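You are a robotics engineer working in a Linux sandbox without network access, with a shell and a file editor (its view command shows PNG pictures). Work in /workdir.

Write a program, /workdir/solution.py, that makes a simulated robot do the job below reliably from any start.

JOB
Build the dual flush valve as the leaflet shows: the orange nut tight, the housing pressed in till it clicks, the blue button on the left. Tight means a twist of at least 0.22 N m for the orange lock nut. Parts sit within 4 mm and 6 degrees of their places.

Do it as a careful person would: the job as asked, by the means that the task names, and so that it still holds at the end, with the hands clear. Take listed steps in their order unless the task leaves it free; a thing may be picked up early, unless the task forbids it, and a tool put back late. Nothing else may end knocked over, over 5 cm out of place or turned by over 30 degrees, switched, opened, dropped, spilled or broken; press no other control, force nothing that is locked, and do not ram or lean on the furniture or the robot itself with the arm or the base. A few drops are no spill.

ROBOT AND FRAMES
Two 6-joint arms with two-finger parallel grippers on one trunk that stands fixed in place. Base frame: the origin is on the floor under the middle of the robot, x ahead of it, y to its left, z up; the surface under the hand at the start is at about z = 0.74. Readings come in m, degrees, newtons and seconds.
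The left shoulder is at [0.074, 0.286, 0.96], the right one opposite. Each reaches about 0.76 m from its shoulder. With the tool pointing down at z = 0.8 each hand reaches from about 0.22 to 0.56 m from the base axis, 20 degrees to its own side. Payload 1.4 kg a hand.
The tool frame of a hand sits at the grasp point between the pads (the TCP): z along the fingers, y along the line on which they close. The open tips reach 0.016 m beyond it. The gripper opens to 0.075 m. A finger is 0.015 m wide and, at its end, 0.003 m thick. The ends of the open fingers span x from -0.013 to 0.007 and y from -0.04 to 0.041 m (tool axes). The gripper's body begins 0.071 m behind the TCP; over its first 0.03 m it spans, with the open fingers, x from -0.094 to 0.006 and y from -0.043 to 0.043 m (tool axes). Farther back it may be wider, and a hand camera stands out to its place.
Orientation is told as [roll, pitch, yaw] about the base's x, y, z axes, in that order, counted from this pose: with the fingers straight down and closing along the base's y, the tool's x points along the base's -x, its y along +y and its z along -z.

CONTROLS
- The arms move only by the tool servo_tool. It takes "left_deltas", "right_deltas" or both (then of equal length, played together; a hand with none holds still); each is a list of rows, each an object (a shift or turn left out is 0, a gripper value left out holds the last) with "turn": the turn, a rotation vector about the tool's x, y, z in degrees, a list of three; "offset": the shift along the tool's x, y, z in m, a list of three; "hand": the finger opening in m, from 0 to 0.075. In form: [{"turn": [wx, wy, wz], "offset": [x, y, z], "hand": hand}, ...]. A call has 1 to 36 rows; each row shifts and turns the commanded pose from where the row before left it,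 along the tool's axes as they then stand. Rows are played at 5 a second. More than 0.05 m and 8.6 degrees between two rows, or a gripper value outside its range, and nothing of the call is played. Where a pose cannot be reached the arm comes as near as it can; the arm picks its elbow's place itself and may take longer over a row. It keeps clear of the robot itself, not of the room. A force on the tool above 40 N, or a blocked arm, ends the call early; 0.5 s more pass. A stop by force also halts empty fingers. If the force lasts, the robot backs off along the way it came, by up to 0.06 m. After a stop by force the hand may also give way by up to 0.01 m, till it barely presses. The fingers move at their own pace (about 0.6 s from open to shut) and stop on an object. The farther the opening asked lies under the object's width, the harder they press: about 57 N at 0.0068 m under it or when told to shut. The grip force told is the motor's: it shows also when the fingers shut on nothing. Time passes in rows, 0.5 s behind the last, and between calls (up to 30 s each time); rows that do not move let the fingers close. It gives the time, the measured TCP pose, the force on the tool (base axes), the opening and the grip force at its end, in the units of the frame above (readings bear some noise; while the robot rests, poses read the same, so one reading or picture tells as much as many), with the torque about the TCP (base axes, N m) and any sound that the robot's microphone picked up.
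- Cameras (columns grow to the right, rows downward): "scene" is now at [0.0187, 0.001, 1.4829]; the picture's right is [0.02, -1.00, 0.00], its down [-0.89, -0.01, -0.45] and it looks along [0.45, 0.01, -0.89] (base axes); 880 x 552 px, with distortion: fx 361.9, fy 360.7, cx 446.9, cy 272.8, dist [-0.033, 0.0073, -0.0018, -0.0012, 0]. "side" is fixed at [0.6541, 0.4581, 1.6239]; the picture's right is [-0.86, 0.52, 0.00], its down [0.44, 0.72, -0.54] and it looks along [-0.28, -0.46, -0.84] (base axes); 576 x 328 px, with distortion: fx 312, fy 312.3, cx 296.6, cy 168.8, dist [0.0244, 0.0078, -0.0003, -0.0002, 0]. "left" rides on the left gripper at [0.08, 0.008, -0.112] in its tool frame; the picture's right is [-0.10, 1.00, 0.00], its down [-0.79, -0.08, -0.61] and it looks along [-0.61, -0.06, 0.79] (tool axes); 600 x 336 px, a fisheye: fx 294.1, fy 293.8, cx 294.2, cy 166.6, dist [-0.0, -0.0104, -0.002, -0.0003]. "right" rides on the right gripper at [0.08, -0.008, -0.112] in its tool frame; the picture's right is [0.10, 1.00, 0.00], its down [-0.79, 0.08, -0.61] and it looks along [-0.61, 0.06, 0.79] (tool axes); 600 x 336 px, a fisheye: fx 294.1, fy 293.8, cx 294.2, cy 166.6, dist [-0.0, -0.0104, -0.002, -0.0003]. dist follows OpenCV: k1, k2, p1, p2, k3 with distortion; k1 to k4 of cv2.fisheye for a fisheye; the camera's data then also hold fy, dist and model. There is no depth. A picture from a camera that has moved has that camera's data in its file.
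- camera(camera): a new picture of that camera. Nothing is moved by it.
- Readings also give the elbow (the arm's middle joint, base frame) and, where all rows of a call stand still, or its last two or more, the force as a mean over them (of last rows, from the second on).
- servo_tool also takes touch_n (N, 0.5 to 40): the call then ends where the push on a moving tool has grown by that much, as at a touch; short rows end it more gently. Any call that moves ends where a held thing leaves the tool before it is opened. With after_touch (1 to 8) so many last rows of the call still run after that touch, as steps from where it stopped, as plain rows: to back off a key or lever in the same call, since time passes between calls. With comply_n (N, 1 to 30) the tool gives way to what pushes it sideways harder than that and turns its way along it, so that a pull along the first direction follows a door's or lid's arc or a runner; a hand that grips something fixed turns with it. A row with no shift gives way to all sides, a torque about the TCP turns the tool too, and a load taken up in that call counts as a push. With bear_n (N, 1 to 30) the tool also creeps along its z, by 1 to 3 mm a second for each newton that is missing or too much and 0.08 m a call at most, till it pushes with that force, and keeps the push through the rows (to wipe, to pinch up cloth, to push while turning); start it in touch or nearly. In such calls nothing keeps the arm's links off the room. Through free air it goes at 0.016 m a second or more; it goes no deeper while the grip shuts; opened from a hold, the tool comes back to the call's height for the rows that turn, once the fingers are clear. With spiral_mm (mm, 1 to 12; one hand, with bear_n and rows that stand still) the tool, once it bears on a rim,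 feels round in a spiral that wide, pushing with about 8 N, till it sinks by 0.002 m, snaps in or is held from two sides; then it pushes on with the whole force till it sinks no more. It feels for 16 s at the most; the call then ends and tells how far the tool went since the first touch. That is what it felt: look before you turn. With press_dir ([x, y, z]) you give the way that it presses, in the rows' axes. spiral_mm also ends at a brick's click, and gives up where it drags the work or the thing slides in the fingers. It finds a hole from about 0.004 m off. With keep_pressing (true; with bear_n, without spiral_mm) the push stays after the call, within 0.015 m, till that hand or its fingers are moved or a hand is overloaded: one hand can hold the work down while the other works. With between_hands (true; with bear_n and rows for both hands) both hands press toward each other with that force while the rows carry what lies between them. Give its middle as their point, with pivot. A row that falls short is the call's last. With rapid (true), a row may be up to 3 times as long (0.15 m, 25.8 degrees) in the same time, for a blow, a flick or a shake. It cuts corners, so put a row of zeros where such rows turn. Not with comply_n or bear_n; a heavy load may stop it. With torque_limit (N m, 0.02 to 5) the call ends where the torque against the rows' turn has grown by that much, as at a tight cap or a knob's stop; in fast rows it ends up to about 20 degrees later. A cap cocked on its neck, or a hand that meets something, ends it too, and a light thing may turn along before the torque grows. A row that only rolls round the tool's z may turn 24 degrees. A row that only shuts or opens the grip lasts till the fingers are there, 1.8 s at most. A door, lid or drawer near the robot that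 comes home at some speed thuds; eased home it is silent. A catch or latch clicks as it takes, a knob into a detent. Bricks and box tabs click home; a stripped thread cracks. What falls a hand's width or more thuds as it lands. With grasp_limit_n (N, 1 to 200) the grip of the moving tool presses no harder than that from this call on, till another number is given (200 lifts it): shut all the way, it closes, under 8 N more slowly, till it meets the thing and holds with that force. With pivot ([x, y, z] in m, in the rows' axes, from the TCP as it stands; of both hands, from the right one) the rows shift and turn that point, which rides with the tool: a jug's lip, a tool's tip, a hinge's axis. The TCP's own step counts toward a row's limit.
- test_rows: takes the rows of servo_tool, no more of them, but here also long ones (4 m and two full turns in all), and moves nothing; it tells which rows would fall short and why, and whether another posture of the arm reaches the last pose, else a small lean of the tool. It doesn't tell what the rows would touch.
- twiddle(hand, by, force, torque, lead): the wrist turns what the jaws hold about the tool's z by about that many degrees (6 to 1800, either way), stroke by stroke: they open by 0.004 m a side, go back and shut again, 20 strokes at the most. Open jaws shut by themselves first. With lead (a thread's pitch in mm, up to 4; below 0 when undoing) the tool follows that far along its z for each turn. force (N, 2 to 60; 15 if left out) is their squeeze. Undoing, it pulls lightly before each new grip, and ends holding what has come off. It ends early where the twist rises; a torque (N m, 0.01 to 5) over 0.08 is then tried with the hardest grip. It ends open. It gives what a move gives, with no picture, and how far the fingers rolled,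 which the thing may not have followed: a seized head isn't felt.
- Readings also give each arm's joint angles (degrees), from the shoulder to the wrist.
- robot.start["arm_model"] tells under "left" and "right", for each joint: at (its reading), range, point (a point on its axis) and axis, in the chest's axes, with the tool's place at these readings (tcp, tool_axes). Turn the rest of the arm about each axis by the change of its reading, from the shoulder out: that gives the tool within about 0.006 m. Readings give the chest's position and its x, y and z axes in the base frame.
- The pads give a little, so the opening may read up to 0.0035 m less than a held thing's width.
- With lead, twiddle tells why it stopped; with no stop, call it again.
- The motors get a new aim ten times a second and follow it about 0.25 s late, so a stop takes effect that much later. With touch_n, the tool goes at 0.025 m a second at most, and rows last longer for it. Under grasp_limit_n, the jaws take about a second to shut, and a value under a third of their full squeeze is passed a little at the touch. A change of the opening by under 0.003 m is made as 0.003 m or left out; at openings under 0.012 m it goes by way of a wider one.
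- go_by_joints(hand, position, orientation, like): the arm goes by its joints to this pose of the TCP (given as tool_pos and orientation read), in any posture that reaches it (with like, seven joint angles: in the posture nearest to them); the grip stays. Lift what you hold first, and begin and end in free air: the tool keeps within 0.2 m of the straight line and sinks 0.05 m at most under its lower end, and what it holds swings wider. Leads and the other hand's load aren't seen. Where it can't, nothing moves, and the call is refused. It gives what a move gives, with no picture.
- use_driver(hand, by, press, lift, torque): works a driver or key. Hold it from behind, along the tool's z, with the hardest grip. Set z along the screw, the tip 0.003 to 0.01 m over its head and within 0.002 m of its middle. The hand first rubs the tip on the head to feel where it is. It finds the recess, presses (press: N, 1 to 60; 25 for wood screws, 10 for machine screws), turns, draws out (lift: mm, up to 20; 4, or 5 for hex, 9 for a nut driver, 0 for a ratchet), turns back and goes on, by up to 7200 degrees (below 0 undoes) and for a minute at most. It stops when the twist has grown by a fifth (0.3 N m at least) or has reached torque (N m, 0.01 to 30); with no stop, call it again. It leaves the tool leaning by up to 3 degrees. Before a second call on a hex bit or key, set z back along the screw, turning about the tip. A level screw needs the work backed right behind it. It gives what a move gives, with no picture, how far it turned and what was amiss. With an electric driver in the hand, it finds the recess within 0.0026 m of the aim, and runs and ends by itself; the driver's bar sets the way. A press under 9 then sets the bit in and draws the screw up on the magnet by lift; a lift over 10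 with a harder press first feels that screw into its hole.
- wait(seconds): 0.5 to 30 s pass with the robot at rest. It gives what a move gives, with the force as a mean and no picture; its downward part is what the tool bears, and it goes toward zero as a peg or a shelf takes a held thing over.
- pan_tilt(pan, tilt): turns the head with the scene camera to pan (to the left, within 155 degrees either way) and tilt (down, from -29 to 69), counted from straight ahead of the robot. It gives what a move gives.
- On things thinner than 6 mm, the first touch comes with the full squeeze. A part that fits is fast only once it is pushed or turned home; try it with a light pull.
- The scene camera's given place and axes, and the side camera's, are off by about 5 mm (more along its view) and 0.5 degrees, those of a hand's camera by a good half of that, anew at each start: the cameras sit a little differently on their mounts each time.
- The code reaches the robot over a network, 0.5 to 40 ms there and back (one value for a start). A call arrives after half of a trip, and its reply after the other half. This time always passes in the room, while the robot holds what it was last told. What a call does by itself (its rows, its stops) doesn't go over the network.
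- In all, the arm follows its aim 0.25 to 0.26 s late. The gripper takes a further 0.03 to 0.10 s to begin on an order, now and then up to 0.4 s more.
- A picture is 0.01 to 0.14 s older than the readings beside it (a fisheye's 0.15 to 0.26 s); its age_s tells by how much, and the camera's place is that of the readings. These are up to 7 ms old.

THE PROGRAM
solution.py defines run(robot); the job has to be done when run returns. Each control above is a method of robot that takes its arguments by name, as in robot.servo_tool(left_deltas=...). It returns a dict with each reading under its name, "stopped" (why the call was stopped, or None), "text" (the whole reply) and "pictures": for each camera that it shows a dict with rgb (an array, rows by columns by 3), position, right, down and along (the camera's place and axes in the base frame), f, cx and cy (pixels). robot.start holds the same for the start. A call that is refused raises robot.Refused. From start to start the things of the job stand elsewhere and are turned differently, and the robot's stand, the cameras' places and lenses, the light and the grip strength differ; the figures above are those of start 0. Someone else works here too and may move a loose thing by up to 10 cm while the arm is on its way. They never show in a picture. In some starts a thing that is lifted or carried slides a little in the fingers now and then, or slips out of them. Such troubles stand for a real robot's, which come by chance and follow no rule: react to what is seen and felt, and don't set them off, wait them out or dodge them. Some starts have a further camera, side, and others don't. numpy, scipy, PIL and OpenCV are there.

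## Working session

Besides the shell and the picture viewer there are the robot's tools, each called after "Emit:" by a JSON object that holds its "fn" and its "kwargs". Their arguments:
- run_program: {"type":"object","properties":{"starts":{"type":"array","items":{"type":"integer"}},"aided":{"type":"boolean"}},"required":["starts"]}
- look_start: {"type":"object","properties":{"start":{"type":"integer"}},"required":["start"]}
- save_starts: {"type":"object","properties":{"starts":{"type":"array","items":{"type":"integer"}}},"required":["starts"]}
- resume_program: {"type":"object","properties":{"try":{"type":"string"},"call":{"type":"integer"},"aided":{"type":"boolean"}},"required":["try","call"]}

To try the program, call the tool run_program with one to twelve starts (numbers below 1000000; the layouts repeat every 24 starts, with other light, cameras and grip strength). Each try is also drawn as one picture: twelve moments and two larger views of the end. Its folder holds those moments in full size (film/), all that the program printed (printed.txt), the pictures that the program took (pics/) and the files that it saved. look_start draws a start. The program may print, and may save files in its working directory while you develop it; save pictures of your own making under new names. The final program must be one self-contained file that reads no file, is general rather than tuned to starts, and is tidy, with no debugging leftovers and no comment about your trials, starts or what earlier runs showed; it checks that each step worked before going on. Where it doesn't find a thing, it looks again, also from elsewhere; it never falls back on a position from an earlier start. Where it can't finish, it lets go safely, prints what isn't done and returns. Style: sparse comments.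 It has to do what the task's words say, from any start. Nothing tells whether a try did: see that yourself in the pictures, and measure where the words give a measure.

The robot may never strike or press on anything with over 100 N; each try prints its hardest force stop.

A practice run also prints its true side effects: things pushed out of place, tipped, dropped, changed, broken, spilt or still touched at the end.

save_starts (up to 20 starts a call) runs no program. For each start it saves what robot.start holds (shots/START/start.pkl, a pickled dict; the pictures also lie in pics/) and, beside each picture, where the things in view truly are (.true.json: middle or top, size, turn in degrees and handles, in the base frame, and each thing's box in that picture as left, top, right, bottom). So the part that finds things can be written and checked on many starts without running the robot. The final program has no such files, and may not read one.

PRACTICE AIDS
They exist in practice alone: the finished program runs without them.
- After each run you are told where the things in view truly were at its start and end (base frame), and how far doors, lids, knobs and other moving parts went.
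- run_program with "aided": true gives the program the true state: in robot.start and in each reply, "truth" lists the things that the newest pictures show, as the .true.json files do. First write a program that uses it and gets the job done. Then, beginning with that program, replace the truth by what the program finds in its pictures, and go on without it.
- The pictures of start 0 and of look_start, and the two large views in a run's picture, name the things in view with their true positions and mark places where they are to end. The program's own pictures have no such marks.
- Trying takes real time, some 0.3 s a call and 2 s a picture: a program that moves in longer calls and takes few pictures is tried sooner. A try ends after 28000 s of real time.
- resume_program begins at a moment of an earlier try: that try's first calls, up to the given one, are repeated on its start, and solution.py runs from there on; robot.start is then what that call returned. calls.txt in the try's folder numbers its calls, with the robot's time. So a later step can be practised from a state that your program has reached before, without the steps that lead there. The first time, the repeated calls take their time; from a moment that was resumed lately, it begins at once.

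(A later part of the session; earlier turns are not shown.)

```bash
cd /workdir; cat src/e_scene.py
```

```text
# ---------------------------------------------------------------- what is known of the scene

def spread(centre, sizes, origin):
    """Nudges of a frame at origin that shift and turn it about the pose centre by these mm and degrees."""
    r = centre[:3, :3]
    swing = np.cross(r.T, origin - centre[:3, 3]).T
    return np.block([[r, swing], [np.zeros((3, 3)), r]]) * (np.array(sizes) * np.repeat([MM, DEG], 3))


class Fixture:
    def __init__(self, shape, state):
        self.shape, self.state, self.parent = shape, state, None

    @property
    def pose(self):
        return upright((self.state[0], self.state[1], BOARD_Z), self.state[2])


ROUND = 24


class Part:
    """A part rides on its parent: the board, the outlet, another part or an arm. Measures are given in mm and N.

    seat: its place in the outlet's frame; gates: its heights there when it meets a guide; grips: rows of height,
    width and the azimuths from which the fingers may come, the best first; low: such a row for turning it over;
    lies: the degrees by which it may have fallen over; play: how far it may miss its guides; sway: how far it may
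    shift and lean at rest; drop: how far over its seat it is let go; span: how far from its middle it is guided;
    snug: a push fit; wobbly: may stay leaning when pushed; joins: what it makes with its guide once it has latched.
    """

    def __init__(self, name, shape, tint, symmetry, seat, gates, grips, guides=(), play=0.8, sway=(0.4, 0.7),
                 low=None, lies=(90,), drop=0, squeeze=18, span=0, snug=False, wobbly=False, joins=None):
        self.name, self.shape, self.tint, self.symmetry = name, shape, tint, symmetry
        self.seat, self.gates, self.drop = pose(np.array(seat) * MM), np.atleast_1d(gates) * MM, drop * MM
        self.entry, self.bottom, self.height = self.gates[0], self.seat[2, 3], shape.skin[:, 2].max()
        self.grips, self.guides, self.play, self.sway, self.squeeze = grips, guides, play, sway, squeeze
        self.span, self.snug, self.soft, self.wobbly, self.joins = span * MM, snug, squeeze < 8, wobbly, joins
        self.low, self.rests = low, [rot((0, angle * DEG, 0)) for angle in lies] + [rot((np.pi / 2, 0, 0))] * (symmetry == 2)
        self.tippy = np.hypot(*shape.skin[shape.skin[:, 2] < 2 * MM, :2].T).max() < 0.1 * self.height
        self.pressed, self.fell, self.tried, self.barren = False, False, [], []
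        self.parent = self.local = None

    @property
    def pose(self):
        return self.parent.pose @ self.local

    @property
    def level(self):
        """How high its foot is over the board."""
        return self.pose[2, 3] - BOARD_Z

    @property
    def latched(self):
        return self.joins and self.parent.clicked

    @property
    def strain(self):
        """How the fingers squash it, if it is soft."""
        if not (self.soft and isinstance(self.parent, Arm)):
            return HERE
        across = self.local[1, :3]
        return pose(r=np.eye(3) + np.outer(across, across) * min(self.parent.width / MM / self.grips[0][1] - 1, 0))

    def past(self, gate):
        """Whether both ends of its foot are well through a gate."""
        return self.level + abs(self.pose[2, 1]) * self.span < gate - (3.5 if self.joins else 2.5) * MM

    def spins(self, place):
        return [place @ upright((0, 0, 0), 2 * np.pi * k / self.symmetry) for k in range(self.symmetry)]

    def spun_like(self, place, other):
        """The place turned, as far as the part's symmetry allows, like the other pose."""
        return max(self.spins(place), key=lambda spun: spun[:3, 0] @ other[:3, 0])

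    def attach(self, parent, world):
        self.parent, self.local = parent, inv(parent.pose) @ world

    def follow(self, fit):
        self.local = inv(fit.poses.get(self.parent, self.parent.pose)) @ fit.poses[self]


def valve_parts():
    """The parts in the leaflet's order."""
    around, across, square = range(0, 360, 15), (90, 270), (0, 90, 180, 270)
    seal = Part("red seal", seal_shape(), "red", ROUND, (0, 0, 30.8), 70, [(15, 24, around)],
                low=(2, 35.6, around), lies=(118.5, 180), squeeze=5, snug=True)
    tube = Part("overflow tube", tube_shape(), "grey", ROUND, (0, 0, 45.8), 70, [(g, 20, around) for g in (55, 68)],
                low=(25, 20, around), lies=(93, 180), squeeze=40, snug=True)
    green = Part("green float", float_shape(20), "green", ROUND, (0, 0, 51.5), 125.8, [(14, 35, around)], [tube])
    blue = Part("blue float", float_shape(30), "blue", ROUND, (0, 0, 71.5), 125.8, [(18, 35, around)], [tube])
    cage = Part("cage", cage_shape(), "pale", ROUND, (0, 0, 35.5), 101.5, [(75, 43, around)], [blue], 0.7,
                low=(22, 43, around), lies=(92, 180))
    nut = Part("orange nut", nut_shape(), "orange", ROUND, (0, 0, 35.5), 102.5, [(19, 57.4, around)], [cage], 0.6,
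               low=(4, 57.4, around), lies=(90, 180))
    legs = [Part(name, leg_shape(), "pale", ROUND, (0, y, 19), 34.8, [(g, 12, around) for g in (85, 110)],
                 sway=(0.04, 0.2), wobbly=True) for name, y in (("left leg", SOCKET_Y), ("right leg", -SOCKET_Y))]
    on_legs = {"guides": legs, "play": 0.55, "sway": (0.4, 0.2), "span": SOCKET_Y, "wobbly": True}
    bridge = Part("bridge", bridge_shape(), "pale", 2, (0, 0, 140.6), 155, [(g, 32, across) for g in (9, 12)],
                  squeeze=35, **on_legs)
    top = Part("bridge with housing", housing_shape(bridge_shape(), 3.4), "grey", 2, (0, 0, 140.6), 155,
               [(23.4, 34, across), (23.4, 60, (0, 180))], low=(10, 34, across), lies=(90, 180), squeeze=45, **on_legs)
    housing = Part("button housing", housing_shape(Shape(), 0), "grey", 2, (0, 0, 144), 151.5,
                   [(20, 34, across), (20, 60, (0, 180))], [bridge], 0.45, (1.5, 0.7),
                   low=(11, 60, (0, 180)), lies=(90, 45, 180), squeeze=45, span=21, joins=top)
    buttons = [Part(tint + " button", button_shape(dot), tint, 4, (0, y, 130), (156, 142),
                    [(g, 23, square) for g in (43, 46)], [top], 0.6, low=(35, 23, square), lies=(90, 180), drop=8, squeeze=25)
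               for tint, dot, y in (("blue", 6.5, POCKET_Y), ("green", 3.5, -POCKET_Y))]
    return [seal, tube, green, blue, cage, nut, *legs, bridge, housing, *buttons]


SOUND = 0.42


class Scene:
    """One Kalman filter over both arms' errors and the places of board and outlet."""

    def __init__(self, robot):
        self.robot = robot
        self.state = np.r_[np.zeros(2 * ERRORS), 0.46, 0.03, 0, 0.46, 0.03, 0]
        self.arms = [Arm(robot, hand, self.state[ERRORS * i:][:ERRORS]) for i, hand in enumerate(HANDS)]
        self.arms[0].other, self.arms[1].other = self.arms[::-1]
        self.cov = block_diag(*(arm.prior() for arm in self.arms), np.zeros((6, 6)))
        self.board, self.outlet = Fixture(board_shape(), self.state[-6:-3]), Fixture(outlet_shape(), self.state[-3:])
        self.anchors = self.arms + [self.board, self.outlet]
        self.parts, self.blind = valve_parts(), True
        self.loosen((60, 2), (1, 0.3))

    def loosen(self, together, apart, play=0):
        """Allows for board and outlet having moved by these mm and degrees, and for more play in the joints."""
        for sizes, who in ((together, [[1, 1], [1, 1]]), (apart, [[0, 0], [0, 1]])):
            self.cov[-6:, -6:] += np.kron(who, np.diag([sizes[0] * MM, sizes[0] * MM, sizes[1] * DEG]) ** 2)
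        for i in range(2):
            self.cov[ERRORS * i:, ERRORS * i:][PLAY, PLAY] += np.diag(play * PLAY_SPREAD) ** 2

    def shoot(self, arm):
        picture = Picture(self.robot.camera(camera=arm.hand)["pictures"][arm.hand])
        picture.arm, picture.width, picture.mount = arm, arm.width, arm.mount
        q = inverse(arm.hand, picture.told @ inv(arm.told_mount))
        arm.q = arm.q if q is None else q
        picture.camera = inv(self.board.pose) @ arm.pose @ arm.mount
        return picture

    def age(self):
        """Forgets the play of the joints as far as they have moved."""
        keep, fresh = np.ones(len(self.state)), np.zeros(len(self.state))
        for i, arm in enumerate(self.arms):
            share = np.exp(-np.abs(arm.q - arm.q_seen) / (12 * DEG) - 0.02)
            keep[ERRORS * i:][PLAY], fresh[ERRORS * i:][PLAY] = share, (1 - share ** 2) * PLAY_SPREAD ** 2
            arm.q_seen = arm.q
        self.state *= keep
        self.cov = self.cov * np.outer(keep, keep) + np.diag(fresh)
        self.loosen((0.05, 0.02), (0.05, 0.03))

    def _nudges(self, change):
        """How a change of the state would nudge the anchors."""
        before, kept = [a.pose for a in self.anchors], self.state.copy()
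        self.state += change
        after = [a.pose for a in self.anchors]
        self.state[:] = kept
        return np.concatenate([gap(a, b) for a, b in zip(after, before)])

    def screens(self, things, place):
        out = [(thing, thing.shape, place(thing), 1 * MM) for thing in things]
        return out + [(arm, gripper_solid(round(arm.width / MM)), place(arm), 1.5 * MM) for arm in self.arms]

    def fit(self, pictures, free=None, tries=60):
        """Fits board, outlet and the free parts, each with its spread, to new pictures. Nothing is taken over yet."""
        free = free or {}
        values, vectors = np.linalg.eigh(self.cov)
        root = vectors * np.sqrt(np.maximum(values, 0))
        u, s, vt = np.linalg.svd(np.array([self._nudges(1e-3 * c) for c in root.T]).T / 1e-3, full_matrices=False)
        things = self.anchors + list(free)
        known = [self.board, self.outlet] + [part for part in self.parts if part.parent]
        start = {thing: thing.pose for thing in self.anchors}

        def world(thing, x):
            base = start[thing] if thing in start else world(thing.parent, x) @ thing.local
            return nudge(base, x[6 * things.index(thing):][:6]) if thing in things else base

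        terms = []
        for picture in pictures:
            def place(thing, arm=picture.arm):
                strain = getattr(thing, "strain", HERE)
                return lambda x: inv(world(arm, x) @ arm.mount) @ world(thing, x) @ strain
            screens = self.screens(known, place)
            for thing in things[2:]:
                others = [screen[1:] for screen in screens if screen[0] is not thing]
                terms.append(Term(picture, thing.shape, place(thing), others, thing=thing))
        fit = Fit(terms, block_diag((u * s)[:, :18], *free.values()), tries)
        fit.gain, fit.poses = root @ vt[:18].T, {thing: world(thing, fit.x) for thing in things}
        return fit

    def accept(self, fit):
        self.state += fit.gain @ fit.z[:18]
        self.cov -= fit.gain @ (np.eye(18) - inv(fit.info)[:18, :18]) @ fit.gain.T
        for thing in fit.poses:
            if thing.parent:
                thing.follow(fit)
        for term in fit.terms:
            term.picture.camera = inv(fit.poses[self.board]) @ fit.poses[term.picture.arm] @ term.picture.arm.mount

    def fit_mount(self, arm, pictures):
        """Finds how the camera sits from pictures of the fingers."""
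        terms = [Term(picture, finger_edges(picture.width), lambda x: inv(nudge(arm.told_mount, x))) for picture in pictures]
        fit = Fit(terms, np.repeat([3 * MM, 0.3 * DEG], 3))
        arm.mount = nudge(arm.told_mount, fit.x)
        return fit.support > 0.5

    def mouth(self, part):
        """The part's pose as it meets its guides, where these stand now."""
        if not part.guides:
            return self.outlet.pose @ pose((*part.seat[:2, 3], part.entry))
        tops = np.array([apply(guide.pose, guide.height * UP) for guide in part.guides])
        yaw = yaw_of(self.outlet.pose)
        if len(tops) == 2:
            yaw = np.arctan2(tops[1, 0] - tops[0, 0], tops[0, 1] - tops[1, 1])
        elif part.symmetry != ROUND:
            yaw += wrap(yaw_of(part.guides[0].pose) - yaw, np.pi)
        return upright((*tops.mean(0)[:2], BOARD_Z + part.entry), yaw) @ pose((*part.seat[:2, 3], 0))

    def course(self, part, level):
        """Where the part belongs at this height on its way from its guides' mouth to its seat."""
        place, begin = raised(self.mouth(part), level - part.entry), part.entry - 3 * MM
        run = min(8 * MM if any(guide.wobbly for guide in part.guides) else 40 * MM, begin - part.bottom)
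        share = 1 if part.pressed else np.clip((begin - level) / run, 0, 1)
        return nudge(place, share * gap(self.outlet.pose @ part.seat, place) * (1, 1, 0, 0, 0, not part.drop))

    def base(self, part):
        """What carries the part once it is seated."""
        return part.guides[0] if part.drop else self.outlet

    def home(self, part):
        """The part's pose on its seat, turned about as it is now."""
        frame, base = self.outlet.pose, self.base(part)
        if base is not self.outlet:
            frame = base.spun_like(base.pose, frame) @ inv(base.seat)
        return part.spun_like(frame @ part.seat, part.pose)

    def join(self, part):
        """Replaces a latched part and its guide by the one thing that they now make."""
        whole, at = part.joins, self.parts.index(part)
        whole.attach(part.parent, raised(part.pose, whole.bottom - part.bottom))
        part.parent.held = whole
        self.parts[at - 1:at + 1] = [whole]

    def threaded(self, part):
        """Whether the part is on its guides."""
        if not all(guide.parent for guide in part.guides):
            return False
        near = np.hypot(*gap(part.pose, self.course(part, part.level))[:2]) < 20 * MM and lean_of(part.pose) < 14 * DEG
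        return part.pressed or near and part.level > part.bottom - 8 * MM and part.past(part.entry)

    def misplaced(self, part):
        """How far the part's foot or top is from its seat."""
        ends = np.array([[0, 0, 0.7 * part.height * bool(part.drop), 1], [0, 0, min(part.height, 80 * MM), 1]])
        off = (part.pose - self.home(part)) @ ends.T
        return max(np.hypot(*off[:2]).max(), abs(off[2, 0]))

    def seated(self, part, allowed=3.6 * MM):
        return part.parent is self.base(part) and self.misplaced(part) < allowed and part.pressed == part.snug and not part.joins

    def agreement(self, fit, picture):
        """How well the picture shows board and outlet where the fit has laid them; 1 if it shows little of them."""
        things = (self.board, self.outlet)
        return fit.backing(*things, picture=picture) if fit.count(*things, picture=picture) > 60 else 1.0

    def mend(self, picture, agreement):
        """Searches more widely in a picture that does not agree with the scene."""
        kept = self.cov.copy()
        self.loosen((3, 1), (2, 2), 3)
        fit = self.fit([picture], tries=400)
        if max(agreement + 0.07, 0.33) < self.agreement(fit, picture) < 1:
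            self.accept(fit)
            return True
        self.cov = kept.copy()
        self.loosen((10, 1), (50, 12))
        if agreement < 0.3 and self.sight(picture):
            return True
        self.cov = kept
        return False

    def sight(self, picture):
        """Finds the outlet by its yellow strip."""
        arm, kept, best = picture.arm, (self.state.copy(), self.cov.copy()), (0.0, None)
        ends = (STRIP + [[0, 30, 0], [0, -30, 0]]) * MM

        def expected(change):
            self.state += change
            pixels = picture.project(apply(inv(arm.pose @ arm.mount) @ self.outlet.pose, ends)).ravel()
            self.state -= change
            return pixels

        for pixels in strip_ends(picture, arm.pose @ arm.mount):
            for _ in range(4):
                here = expected(0)
                slopes = np.array([expected(step) - here for step in 1e-5 * np.eye(len(self.state))]).T / 1e-5
                gain = self.cov @ slopes.T @ inv(slopes @ self.cov @ slopes.T + 9 * np.eye(4))
                self.state[:] = kept[0] + gain @ (pixels.ravel() - here + slopes @ (self.state - kept[0]))
            self.cov -= gain @ slopes @ self.cov
            fit = self.fit([picture], tries=200)
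            if fit.count(self.outlet) > 120 and fit.backing(self.outlet) > max(best[0], 0.4):
                self.accept(fit)
                best = fit.backing(self.outlet), (self.state.copy(), self.cov.copy(), picture.camera)
            self.state[:], self.cov = kept[0], kept[1].copy()
        if best[1]:
            self.state[:], self.cov, picture.camera = best[1]
        return best[1] is not None


def strip_ends(picture, camera):
    """For each yellow patch of about the strip's size, the pixels of its left and right end."""
    red, green, blue = np.moveaxis(picture.rgb, 2, 0)
    yellow = (np.minimum(red, green) - blue) / (np.maximum(red, green) + 20)
    raised = yellow - cv2.morphologyEx(yellow, cv2.MORPH_OPEN, np.ones((25, 25), np.uint8))
    labels, count = ndimage.label((raised > 0.2) & (green > 0.65 * red) & (red > 0.8 * green))
    for label in 1 + np.flatnonzero(np.bincount(labels.ravel())[1:] > 40):
        pixels = np.argwhere(labels == label)[:, ::-1]
        rays = picture.rays(pixels) @ camera[:3, :3].T
        spots = camera[:3, 3] + rays * ((BOARD_Z + STRIP[2] * MM - camera[2, 3]) / np.minimum(rays[:, 2:], -0.1))
        middle = spots.mean(0)
        sizes, axes = np.linalg.eigh(np.cov(spots[:, :2].T))
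        width, length = np.sqrt(12 * np.abs(sizes))
        if 0.04 < length < 0.08 and 0.005 < width < 0.018 and middle[0] < 0.62:
            half = np.r_[axes[:, 1], 0] * np.sign(axes[1, 1]) * length / 2
            yield picture.project(apply(inv(camera), [middle + half, middle - half]))
```

```bash
cd /workdir; cat dev/debug.py; cat dev/m6.py; cat dev/l.sh; head -40 src/a_geom.py; grep -n "def trust" -A12 src/f_find.py
```

```text
import pickle as _pk, time as _time, traceback as _tb, os as _os, base64 as _b64
np.set_printoptions(precision=2,suppress=True,linewidth=220)
_LOG=[]; _REC=[]; _S={'n':0,'job':None,'truth':{},'depth':0,'clock':0,'t0':_time.time()}
_TN={'red valve seal':'red seal','green valve float':'green float','blue valve float':'blue float','float cage':'cage','orange lock nut':'orange nut','valve bridge':'bridge','blue push button':'blue button','green push button':'green button','bridge leg':'leg','flush valve outlet':'outlet'}
def log(*a):
    with open('log.txt','a') as f: f.write('%4d %4.0fs '%(_S['n'],_S['clock'])+' '.join(str(x) for x in a)+'\n')
def _mm(v): return np.asarray(v)/np.array([MM]*3+[DEG]*3)[:len(v)]
class _Proxy:
    def __init__(s,r): s._r=r; s.start=r.start; s.Refused=r.Refused
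    def __getattr__(s,k):
        f=getattr(s._r,k)
        def g(**kw):
            r=f(**kw); _S['n']+=1;
            if k=='go_by_joints': log('RESET',kw['hand'])
            _S['clock']=r.get('clock',_S['clock']); t=r.get('text','')
            if _S['clock']>4300: raise RuntimeError('time cap')
            extra=[l for l in t.split('\n') if l and not l.startswith(('stops so far','clock','left_','right_','chest','head pan','left joints allow','right joints allow'))]
            if k!='camera' and (r.get('stopped') or extra): log('REPLY',r.get('stopped'),' / '.join(extra)[:400])
            if k=='camera' and r.get('truth'): _S['truth']=r['truth']
            return r
        return g
def _wrap(cls,name,after=None,before=None):
    f=getattr(cls,name)
    def g(self,*a,**k):
        if before: before(self,*a,**k)
        r=f(self,*a,**k)
        if after: after(self,r,*a,**k)
        return r
    setattr(cls,name,g)
def _rel(p):
    t=inv(_S['job'].scene.outlet.pose)@p.pose
    return np.r_[t[:3,3]/MM,t[:2,2]/DEG,yaw_of(t)/DEG].round(1)
def _true(p):
    T=_S['truth']; o=[t for t in T if 'outlet' in t['name']]
    c=[t for t in T if _TN.get(t['name'],t['name']) in ('button housing' if 'with' in p.name else p.name)]
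    if not o or not c: return ''
    e=apply(inv(_S['job'].scene.outlet.pose)@p.pose,p.shape.middle)/MM
    v=[((np.array(t['centre'])-(*o[0]['centre'][:2],BOARD_Z))/MM,t) for t in c]; v,t=min(v,key=lambda x:np.linalg.norm(x[0]-e))
    return 'true mid %s tilt %s yaw %s err %s'%(v.round(0),t['tilt'],t['yaw'],(e-v).round(1))
def _overlay(fit):
    ims=[]
    for pic in dict.fromkeys(t.picture for t in fit.terms):
        ts=[t for t in fit.terms if t.picture is pic]; sc=3
        im=cv2.resize((255*(np.asarray(pic.data['rgb'])/255.)**.7).astype(np.uint8),None,fx=sc,fy=sc,interpolation=cv2.INTER_CUBIC)
        for k,t in enumerate(ts):
            if t.sample(fit.x):
                for u,v in t.pixels[::2]: cv2.circle(im,(int(((u+.5)*sc-.5)*16),int(((v+.5)*sc-.5)*16)),10,[(0,255,255),(255,0,255),(255,255,0),(0,255,0)][k%4],-1,cv2.LINE_AA,4)
        t=ts[min(2,len(ts)-1)]; u,v=pic.project(apply(t.place(fit.x),t.shape.middle)); w,h=240,200
        u=int(np.clip(u-w/2,0,600-w))*sc; v=int(np.clip(v-h/2,0,336-h))*sc
        ims.append(im[v:v+h*sc,u:u+w*sc][::-1,::-1])
    cv2.imwrite('o%04d.jpg'%_S['n'],np.hstack(ims)[...,::-1])
def _acc(self,r,fit):
    pics=list(dict.fromkeys(t.picture for t in fit.terms)); free=[t for t in fit.poses if isinstance(t,Part)]
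    log('  fit',' '.join('%s B%d/%.2f O%d/%.2f'%(p.arm.hand[0],fit.count(self.board,picture=p),fit.backing(self.board,picture=p),fit.count(self.outlet,picture=p),fit.backing(self.outlet,picture=p)) for p in pics),'z %.1f'%np.linalg.norm(fit.z[:18]),'zp %.1f'%np.linalg.norm(fit.z[18:]))
    for t in free: log('      ',t.name,'%d/%.2f/%.2f'%(fit.count(t),fit.backing(t),trust(fit,t)),_rel(t),_true(t))
    if free: _overlay(fit)
    _REC.append(('fit',_S['n'],[(None,p.arm.hand,p.arm.q.copy(),p.width) for p in pics],_state(_S['job'])))
_wrap(Scene,'accept',_acc)
_wrap(Scene,'mend',lambda s,r,p,a:log('  MEND',p.arm.hand,'%.2f'%a,r))
_wrap(Scene,'sight',lambda s,r,p:log('  SIGHT',p.arm.hand,r))
_wrap(Eyes,'digest',lambda j,r,*a,**k:r and log('  MISSING',*[p.name for p in r]))
_wrap(Scene,'fit_mount',lambda s,r,a,p:log('mount',a.hand,r,_mm(gap(a.mount,a.told_mount))))
def _cmd(a,r,*x,**k):
    _REC.append(('cmd',_S['n'],a.hand,a.aim.copy(),a.q.copy(),a.force,a.torque,a.width))
_wrap(Arm,'command',_cmd)
_wrap(Arm,'glide',lambda a,r,goal,frame,*x,**k:log('  glide',a.hand,'miss',_mm(gap(a.pose@frame,goal)).round(1),_rel(a.held) if a.held else '','F',a.force,'push',x[1] if len(x)>1 else k.get('push','')))
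_wrap(Arm,'settle',lambda a,r,goal,frame,w,*x,**k:log('  settle',_S['n']-_S['n0'],'%.1f'%a.miss(goal,frame,w),_mm(gap(a.pose@frame,goal)).round(1)),lambda *a,**k:_S.update(n0=_S['n']))
_wrap(Arm,'set_fingers',lambda a,r,o,*x,**k:log('  fingers',a.hand,round(o/MM,1),'->',round(a.width/MM,1),r[a.hand+'_grasp_force']))
def _ident(j,r,*a):
    for p in j.parts: log('   ',p.name,*((_rel(p),_true(p)) if p.parent else [None]))
_wrap(Eyes,'identify',_ident)
_search=search
def search(part,pictures,known,rests,*a,**k):
    t=_time.time(); r=_search(part,pictures,known,rests,*a,**k); log('  search',part.name,'%.0f'%(lean_of(pose(r=rests))/DEG),*['%.2f %s'%(s,(apply(p,part.shape.middle)/MM).round(0)) for s,p in sorted(r,key=lambda x:-x[0])[:2]],'%.0fs'%(_time.time()-t)); return r
def _show(x):
    if isinstance(x,Part): return x.name
    if isinstance(x,Arm): return x.hand
    if isinstance(x,float): return '%.4f'%x
    if isinstance(x,np.ndarray) and x.shape==(4,4): return '[%s az %.0f t %.0f]'%(x[:3,3].round(3),np.arctan2(-x[0,1],x[1,1])/DEG,np.arctan2(-x[2,0],-x[2,2])/DEG)
    return ''
for _c in (Fitter,Job):
  for _n,_f in list(vars(_c).items()):
    if callable(_f) and _n not in('watch','__init__','persist','build'): _wrap(_c,_n,None,lambda j,*a,_n=_n,**k:log(_n.upper(),*map(_show,a)))
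_wrap(Eyes,'survey',None,lambda j:log('SURVEY'))
_wrap(Eyes,'inspect',None,lambda j,ps:log('INSPECT',*[p.name for p in ps]))
_wrap(Eyes,'reconsider',lambda j,r,p,pics,sz,so:log('  RECONSIDER',p.name,'%.2f'%so,r))
_wrap(Fitter,'plunge',lambda j,r,p,*a:log('  plunged',_rel(p),'F',p.parent.force))
_wrap(Fitter,'align',lambda j,r,p,t,g:log('  aligned',_mm(gap(p.pose,t(g))).round(1)))
_wrap(Job,'stroke',lambda j,r,n,a,ang,sq,idle:log('  twists',np.round(r,2),'idle %.2f'%np.median(idle),'level %.1f'%(n.level/MM),'outlet yaw %.1f'%(j.scene.state[-1]/DEG)))
_wrap(Job,'install',lambda j,r,p,a:log('DONE',p.name,_rel(p),'off %.1f'%(j.scene.misplaced(p)/MM),_true(p),'cpu %.0f real %.0f'%(_time.process_time(),_time.time()-_S['t0'])))
def _state(j):
    sc=j.scene; all_=sc.anchors+sc.parts
    return dict(state=sc.state.copy(),cov=sc.cov.copy(),arms=[dict(mount=a.mount,told_mount=a.told_mount,aim=a.aim,ordered=a.ordered,opening=a.opening,q_seen=a.q_seen,q=a.q,width=a.width,lags=a.lags.copy(),bias=a.bias) for a in sc.arms],
        parts=[(all_.index(p.parent) if p.parent in all_ else None,None if p.local is None else p.local.copy(),p.pressed) for p in sc.parts],joined=len(sc.parts)<12,n=_S['n'],extra={k:v for k,v in vars(j).items() if isinstance(v,(bool,int,float,str))})
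def _restore(j,d):
    sc=j.scene; sc.state[:]=d['state']; sc.cov=d['cov']; sc.blind=False; j.lost=set(); _S['n']=d['n']; vars(j).update(d.get('extra',{}))
    for a,x in zip(sc.arms,d['arms']): vars(a).update(x)
    if d.get('joined'): sc.parts[8:10]=[sc.parts[9].joins]
    for p,(i,l,pr) in zip(sc.parts,d['parts']):
        p.parent,p.local,p.pressed=(None if i is None else (sc.anchors+sc.parts)[i]),l,pr
        if i in(0,1): sc.arms[i].held=p
def _check(j,*a,**k): _pk.dump(_state(j),open('ck%04d.pkl'%_S['n'],'wb')); log('CHECKPOINT')
for _n in('install','tighten'): _wrap(Job,_n,None,_check)
_init=Eyes.__init__
def _init2(self,robot): _init(self,robot); _S['job']=self
Eyes.__init__=_init2
_Tinit=Trouble.__init__
Trouble.__init__=lambda s,*a:(log('TROUBLE',*a),_Tinit(s,*a))[1]
_run=run; _CK=None; _main=None
def run(robot):
    robot=_Proxy(robot); t=_time.time()
    try:
        if _CK:
            robot.start={**robot.start,'pictures':{h:robot.camera(camera=h)['pictures'][h] for h in HANDS}}
            job=Job(robot); _restore(job,_pk.loads(_b64.b64decode(_CK))); _S['n']+=2; _main(job)
        elif _main: _main(Job(robot))
        else: _run(robot)
    except Exception:
        log(_tb.format_exc()); print(_tb.format_exc()[-400:])
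    log('END real %.0fs cpu %.0f'%(_time.time()-t,_time.process_time())); _pk.dump(_REC,open('rec.pkl','wb'))
def _fumble(job,part,how):
    log('FUMBLE',part.name,how)
    try:
        job.fetch(part); arm=part.parent
        if how=='aside': return job.set_aside(part)
        spot=free_spots(job.scene,part)[0]; sp=Space(job.scene,arm,False)
        for tilt in sorted(np.radians(range(-36,80,6)),key=lambda t:-lean_of(attitude(0,t)@part.local[:3,:3])):
            tool=laid(apply(part.local,part.shape.skin),attitude(np.arctan2(spot[1]-.3*SIDE[arm.hand],spot[0]),tilt),spot+UP*how*MM)
            if fits(sp,tool,arm.width,OPEN,20*MM,1.3) is not None: break
        job.go(arm,tool); log('  drop lean %.0f'%(lean_of(part.pose)/DEG)); arm.set_fingers(OPEN); job.lose(part); arm.rise(.08)
    except Trouble: job.recover(part,True)
def _main(job):
    job.calibrate(); job.locate(job.parts); P=list(job.parts)
    k=int(abs(job.scene.robot.start['left_tool_pos'][0]+job.scene.robot.start['right_tool_pos'][1])*1e4+.5)%3; log('SCENARIO',k)
    def do(p):
        job.persist(job.install,p,7)
        if p.joins: job.persist(job.install,p.joins,7)
    if k==0:
        _fumble(job,P[0],45); do(P[0]); _fumble(job,P[1],40); do(P[1]); _fumble(job,P[6],'aside'); do(P[6])
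    else:
        do(P[6]); do(P[7]); do(P[8])
        if k==1: _fumble(job,P[9],40)
        do(P[9])
        _fumble(job,P[10],'aside' if k==1 else 60); do(P[10])
        if k==2: do(P[11])
    job.withdraw()
#!/bin/bash
# l.sh RUN from to [grep -v pattern]
awk -v a=${2:-0} -v b=${3:-99999} '($1+0>=a && $1+0<=b)' /workdir/runs/$1/log.txt | grep -v "CHECKP\|^$\|${4:-XXXX}" | sed 's/  */ /g; s/\[ /[/g; s/\. /  /g; s/\.\]/]/g; s/-0 /0 /g; s/  */ /g; s/ [0-9]*s / /; s/true mid/T/; s/ push $//; s/glide \(left\|right\) miss/g/' | cut -c1-${W:-150}
"""Builds the dual flush valve, guided by edge models fitted to the hand cameras' pictures."""
from contextlib import suppress
from functools import lru_cache
from itertools import islice, product

import cv2
import numpy as np
from numpy.linalg import inv
from scipy import ndimage
from scipy.linalg import block_diag
from scipy.spatial.distance import cdist
from scipy.spatial.transform import Rotation

MM = 1e-3
DEG = np.pi / 180
UP = np.array([0.0, 0.0, 1.0])
HANDS = ("left", "right")
SIDE = {"left": 1, "right": -1}
HERE = np.eye(4)
DOWN = np.diag([-1.0, 1.0, -1.0])
TABLE_Z, BOARD_Z = 0.740, 0.749


class Trouble(Exception):
    """A step that did not work out."""


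class Misfit(Trouble):
    """A part that has to be gripped anew."""


# ---------------------------------------------------------------- poses

def unit(v):
    return v / np.maximum(np.linalg.norm(v, axis=-1, keepdims=True), 1e-12)


def rot(v):
    return cv2.Rodrigues(np.array(v, float))[0]

106:def trust(fit, part):
107-    """How well edges and colour show the part where the fit has laid it."""
108-    hits = seen = 1
109-    for term in fit.terms:
110-        if term.thing is part:
111-            pixels, keep = term.in_view(part.shape.core, fit.x)
112-            mask = term.picture.tints["grey" if part.tint == "pale" else part.tint]
113-            hits, seen = hits + mask[pixel_index(term.picture, pixels[keep])].sum(), seen + keep.sum()
114-    return fit.backing(part) * (0.3 + 0.7 * hits / seen) * min(fit.count(part) / 30, 1)
115-
116-
117-def views_of(pictures, point, most=5):
118-    """The pictures that show this point from nearest."""
```

```bash
cd /workdir; grep -n "guides are not" runs/024_start8[018]/log.txt | cut -c1-150; n=$(grep -n "guides are not" runs/024_start81/log.txt | head -1 | cut -d: -f1); sed -n "$((n-32)),$((n))p" runs/024_start81/log.txt | cut -c1-190
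```

```text
runs/024_start80/log.txt:203: 132  290s TROUBLE its guides are not in place
runs/024_start81/log.txt:204: 130  287s TROUBLE its guides are not in place
runs/024_start88/log.txt:255: 190  376s TROUBLE its guides are not in place
 114  259s        bridge 246/0.71/0.71 [   8.2 -195.2    0.1    0.     0.   170.9] true mid [   8. -195.    5.] tilt 0 yaw 81.0 err [ 0.2 -0.2  0.6]
 115  262s   glide right miss [-1.6  0.1 -2.3  0.1  0.3 -0.1]  F [-2.  -0.6  2.8] push 
 116  262s   fit r B136/0.79 O19/0.76 z 1.3 zp 0.3
 116  262s        bridge 246/0.60/0.57 [   8.2 -195.2    0.3    0.     0.   170.9] true mid [   8. -195.    5.] tilt 0 yaw 81.0 err [ 0.2 -0.2  0.8]
 119  266s   settle 3 0.9 [ 0.9  0.1 -0.9 -0.8 -0.4  0.2]
 120  269s   fingers right 0.0 -> 31.3 31.8
 121  273s   glide right miss [ 0.3  0.1  0.1 -0.  -0.2 -0. ] [   9.5 -195.3  110.4   -0.2    0.   170.8] F [ 0.6 -0.6 -4.1] push 
 122  273s   fit r B275/0.78 O79/0.58 z 2.9 zp 1.0
 122  273s        bridge 189/0.61/0.61 [   9.2 -194.9  110.3   -0.4    0.4  171.1] true mid [   9. -195.  115.] tilt 1 yaw 81.0 err [0.1 0.2 0.8]
 122  273s INSERT bridge
 122  273s PRESENT bridge
 123  279s OBSERVE bridge 
 124  287s THREAD bridge  0.1550 0.1406
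 124  287s ALIGN bridge  0.1550
 126  287s   RECONSIDER left leg 0.36 True
 126  287s   RECONSIDER right leg 0.37 False
 126  287s   fit l B386/0.75 O21/0.47 r B84/0.76 O210/0.56 z 2.0 zp 0.5
 126  287s        bridge 373/0.58/0.55 [  -1.     2.1  189.8    0.3   -0.  -180. ] true mid [ -1.   2. 195.] tilt 0 yaw 90.0 err [0.1 0.1 0.3]
 126  287s        left leg 80/0.48/0.48 [-0.  45.1 19.  -3.4  1.8 45. ] true mid [ 0. 45. 87.] tilt 0 yaw -45.0 err [-4.1  2.2 -0.2]
 126  287s        right leg 176/0.37/0.37 [  0. -45.  19.   0.   0.  45.] true mid [  0. -45.  87.] tilt 0 yaw -45.0 err [ 0.   0.1 -0. ]
 128  287s   RECONSIDER left leg 0.41 False
 128  287s   RECONSIDER right leg 0.37 False
 128  287s   fit l B385/0.75 O20/0.41 r B85/0.80 O211/0.58 z 0.9 zp 0.3
 128  287s        bridge 373/0.59/0.58 [  -0.8    2.3  189.9    0.2   -0.1 -180. ] true mid [ -1.   2. 195.] tilt 0 yaw 90.0 err [0.2 0.3 0.4]
 128  287s        left leg 80/0.41/0.41 [-0.  45.1 19.  -3.4  1.7 45. ] true mid [ 0. 45. 87.] tilt 0 yaw -45.0 err [-4.1  2.1 -0.1]
 128  287s        right leg 176/0.37/0.37 [  0. -45.  19.   0.   0.  45.] true mid [  0. -45.  87.] tilt 0 yaw -45.0 err [ 0.  0. -0.]
 130  287s   RECONSIDER left leg 0.36 False
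 130  287s   RECONSIDER right leg 0.38 False
 130  287s   fit l B387/0.76 O18/0.45 r B85/0.82 O215/0.55 z 0.6 zp 0.7
 130  287s        bridge 373/0.58/0.57 [ -0.7   2.3 190.    0.1  -0.1 180. ] true mid [ -1.   2. 195.] tilt 1 yaw 90.0 err [0.3 0.3 0.5]
 130  287s        left leg 80/0.43/0.33 [-0.  45.1 19.  -3.4  1.8 45. ] true mid [ 0. 45. 87.] tilt 0 yaw -45.0 err [-4.1  2.2 -0.1]
 130  287s        right leg 176/0.38/0.38 [  0.  -45.   19.    0.1   0.   45. ] true mid [  0. -45.  87.] tilt 0 yaw -45.0 err [ 0.2  0.  -0. ]
 130  287s TROUBLE its guides are not in place
```

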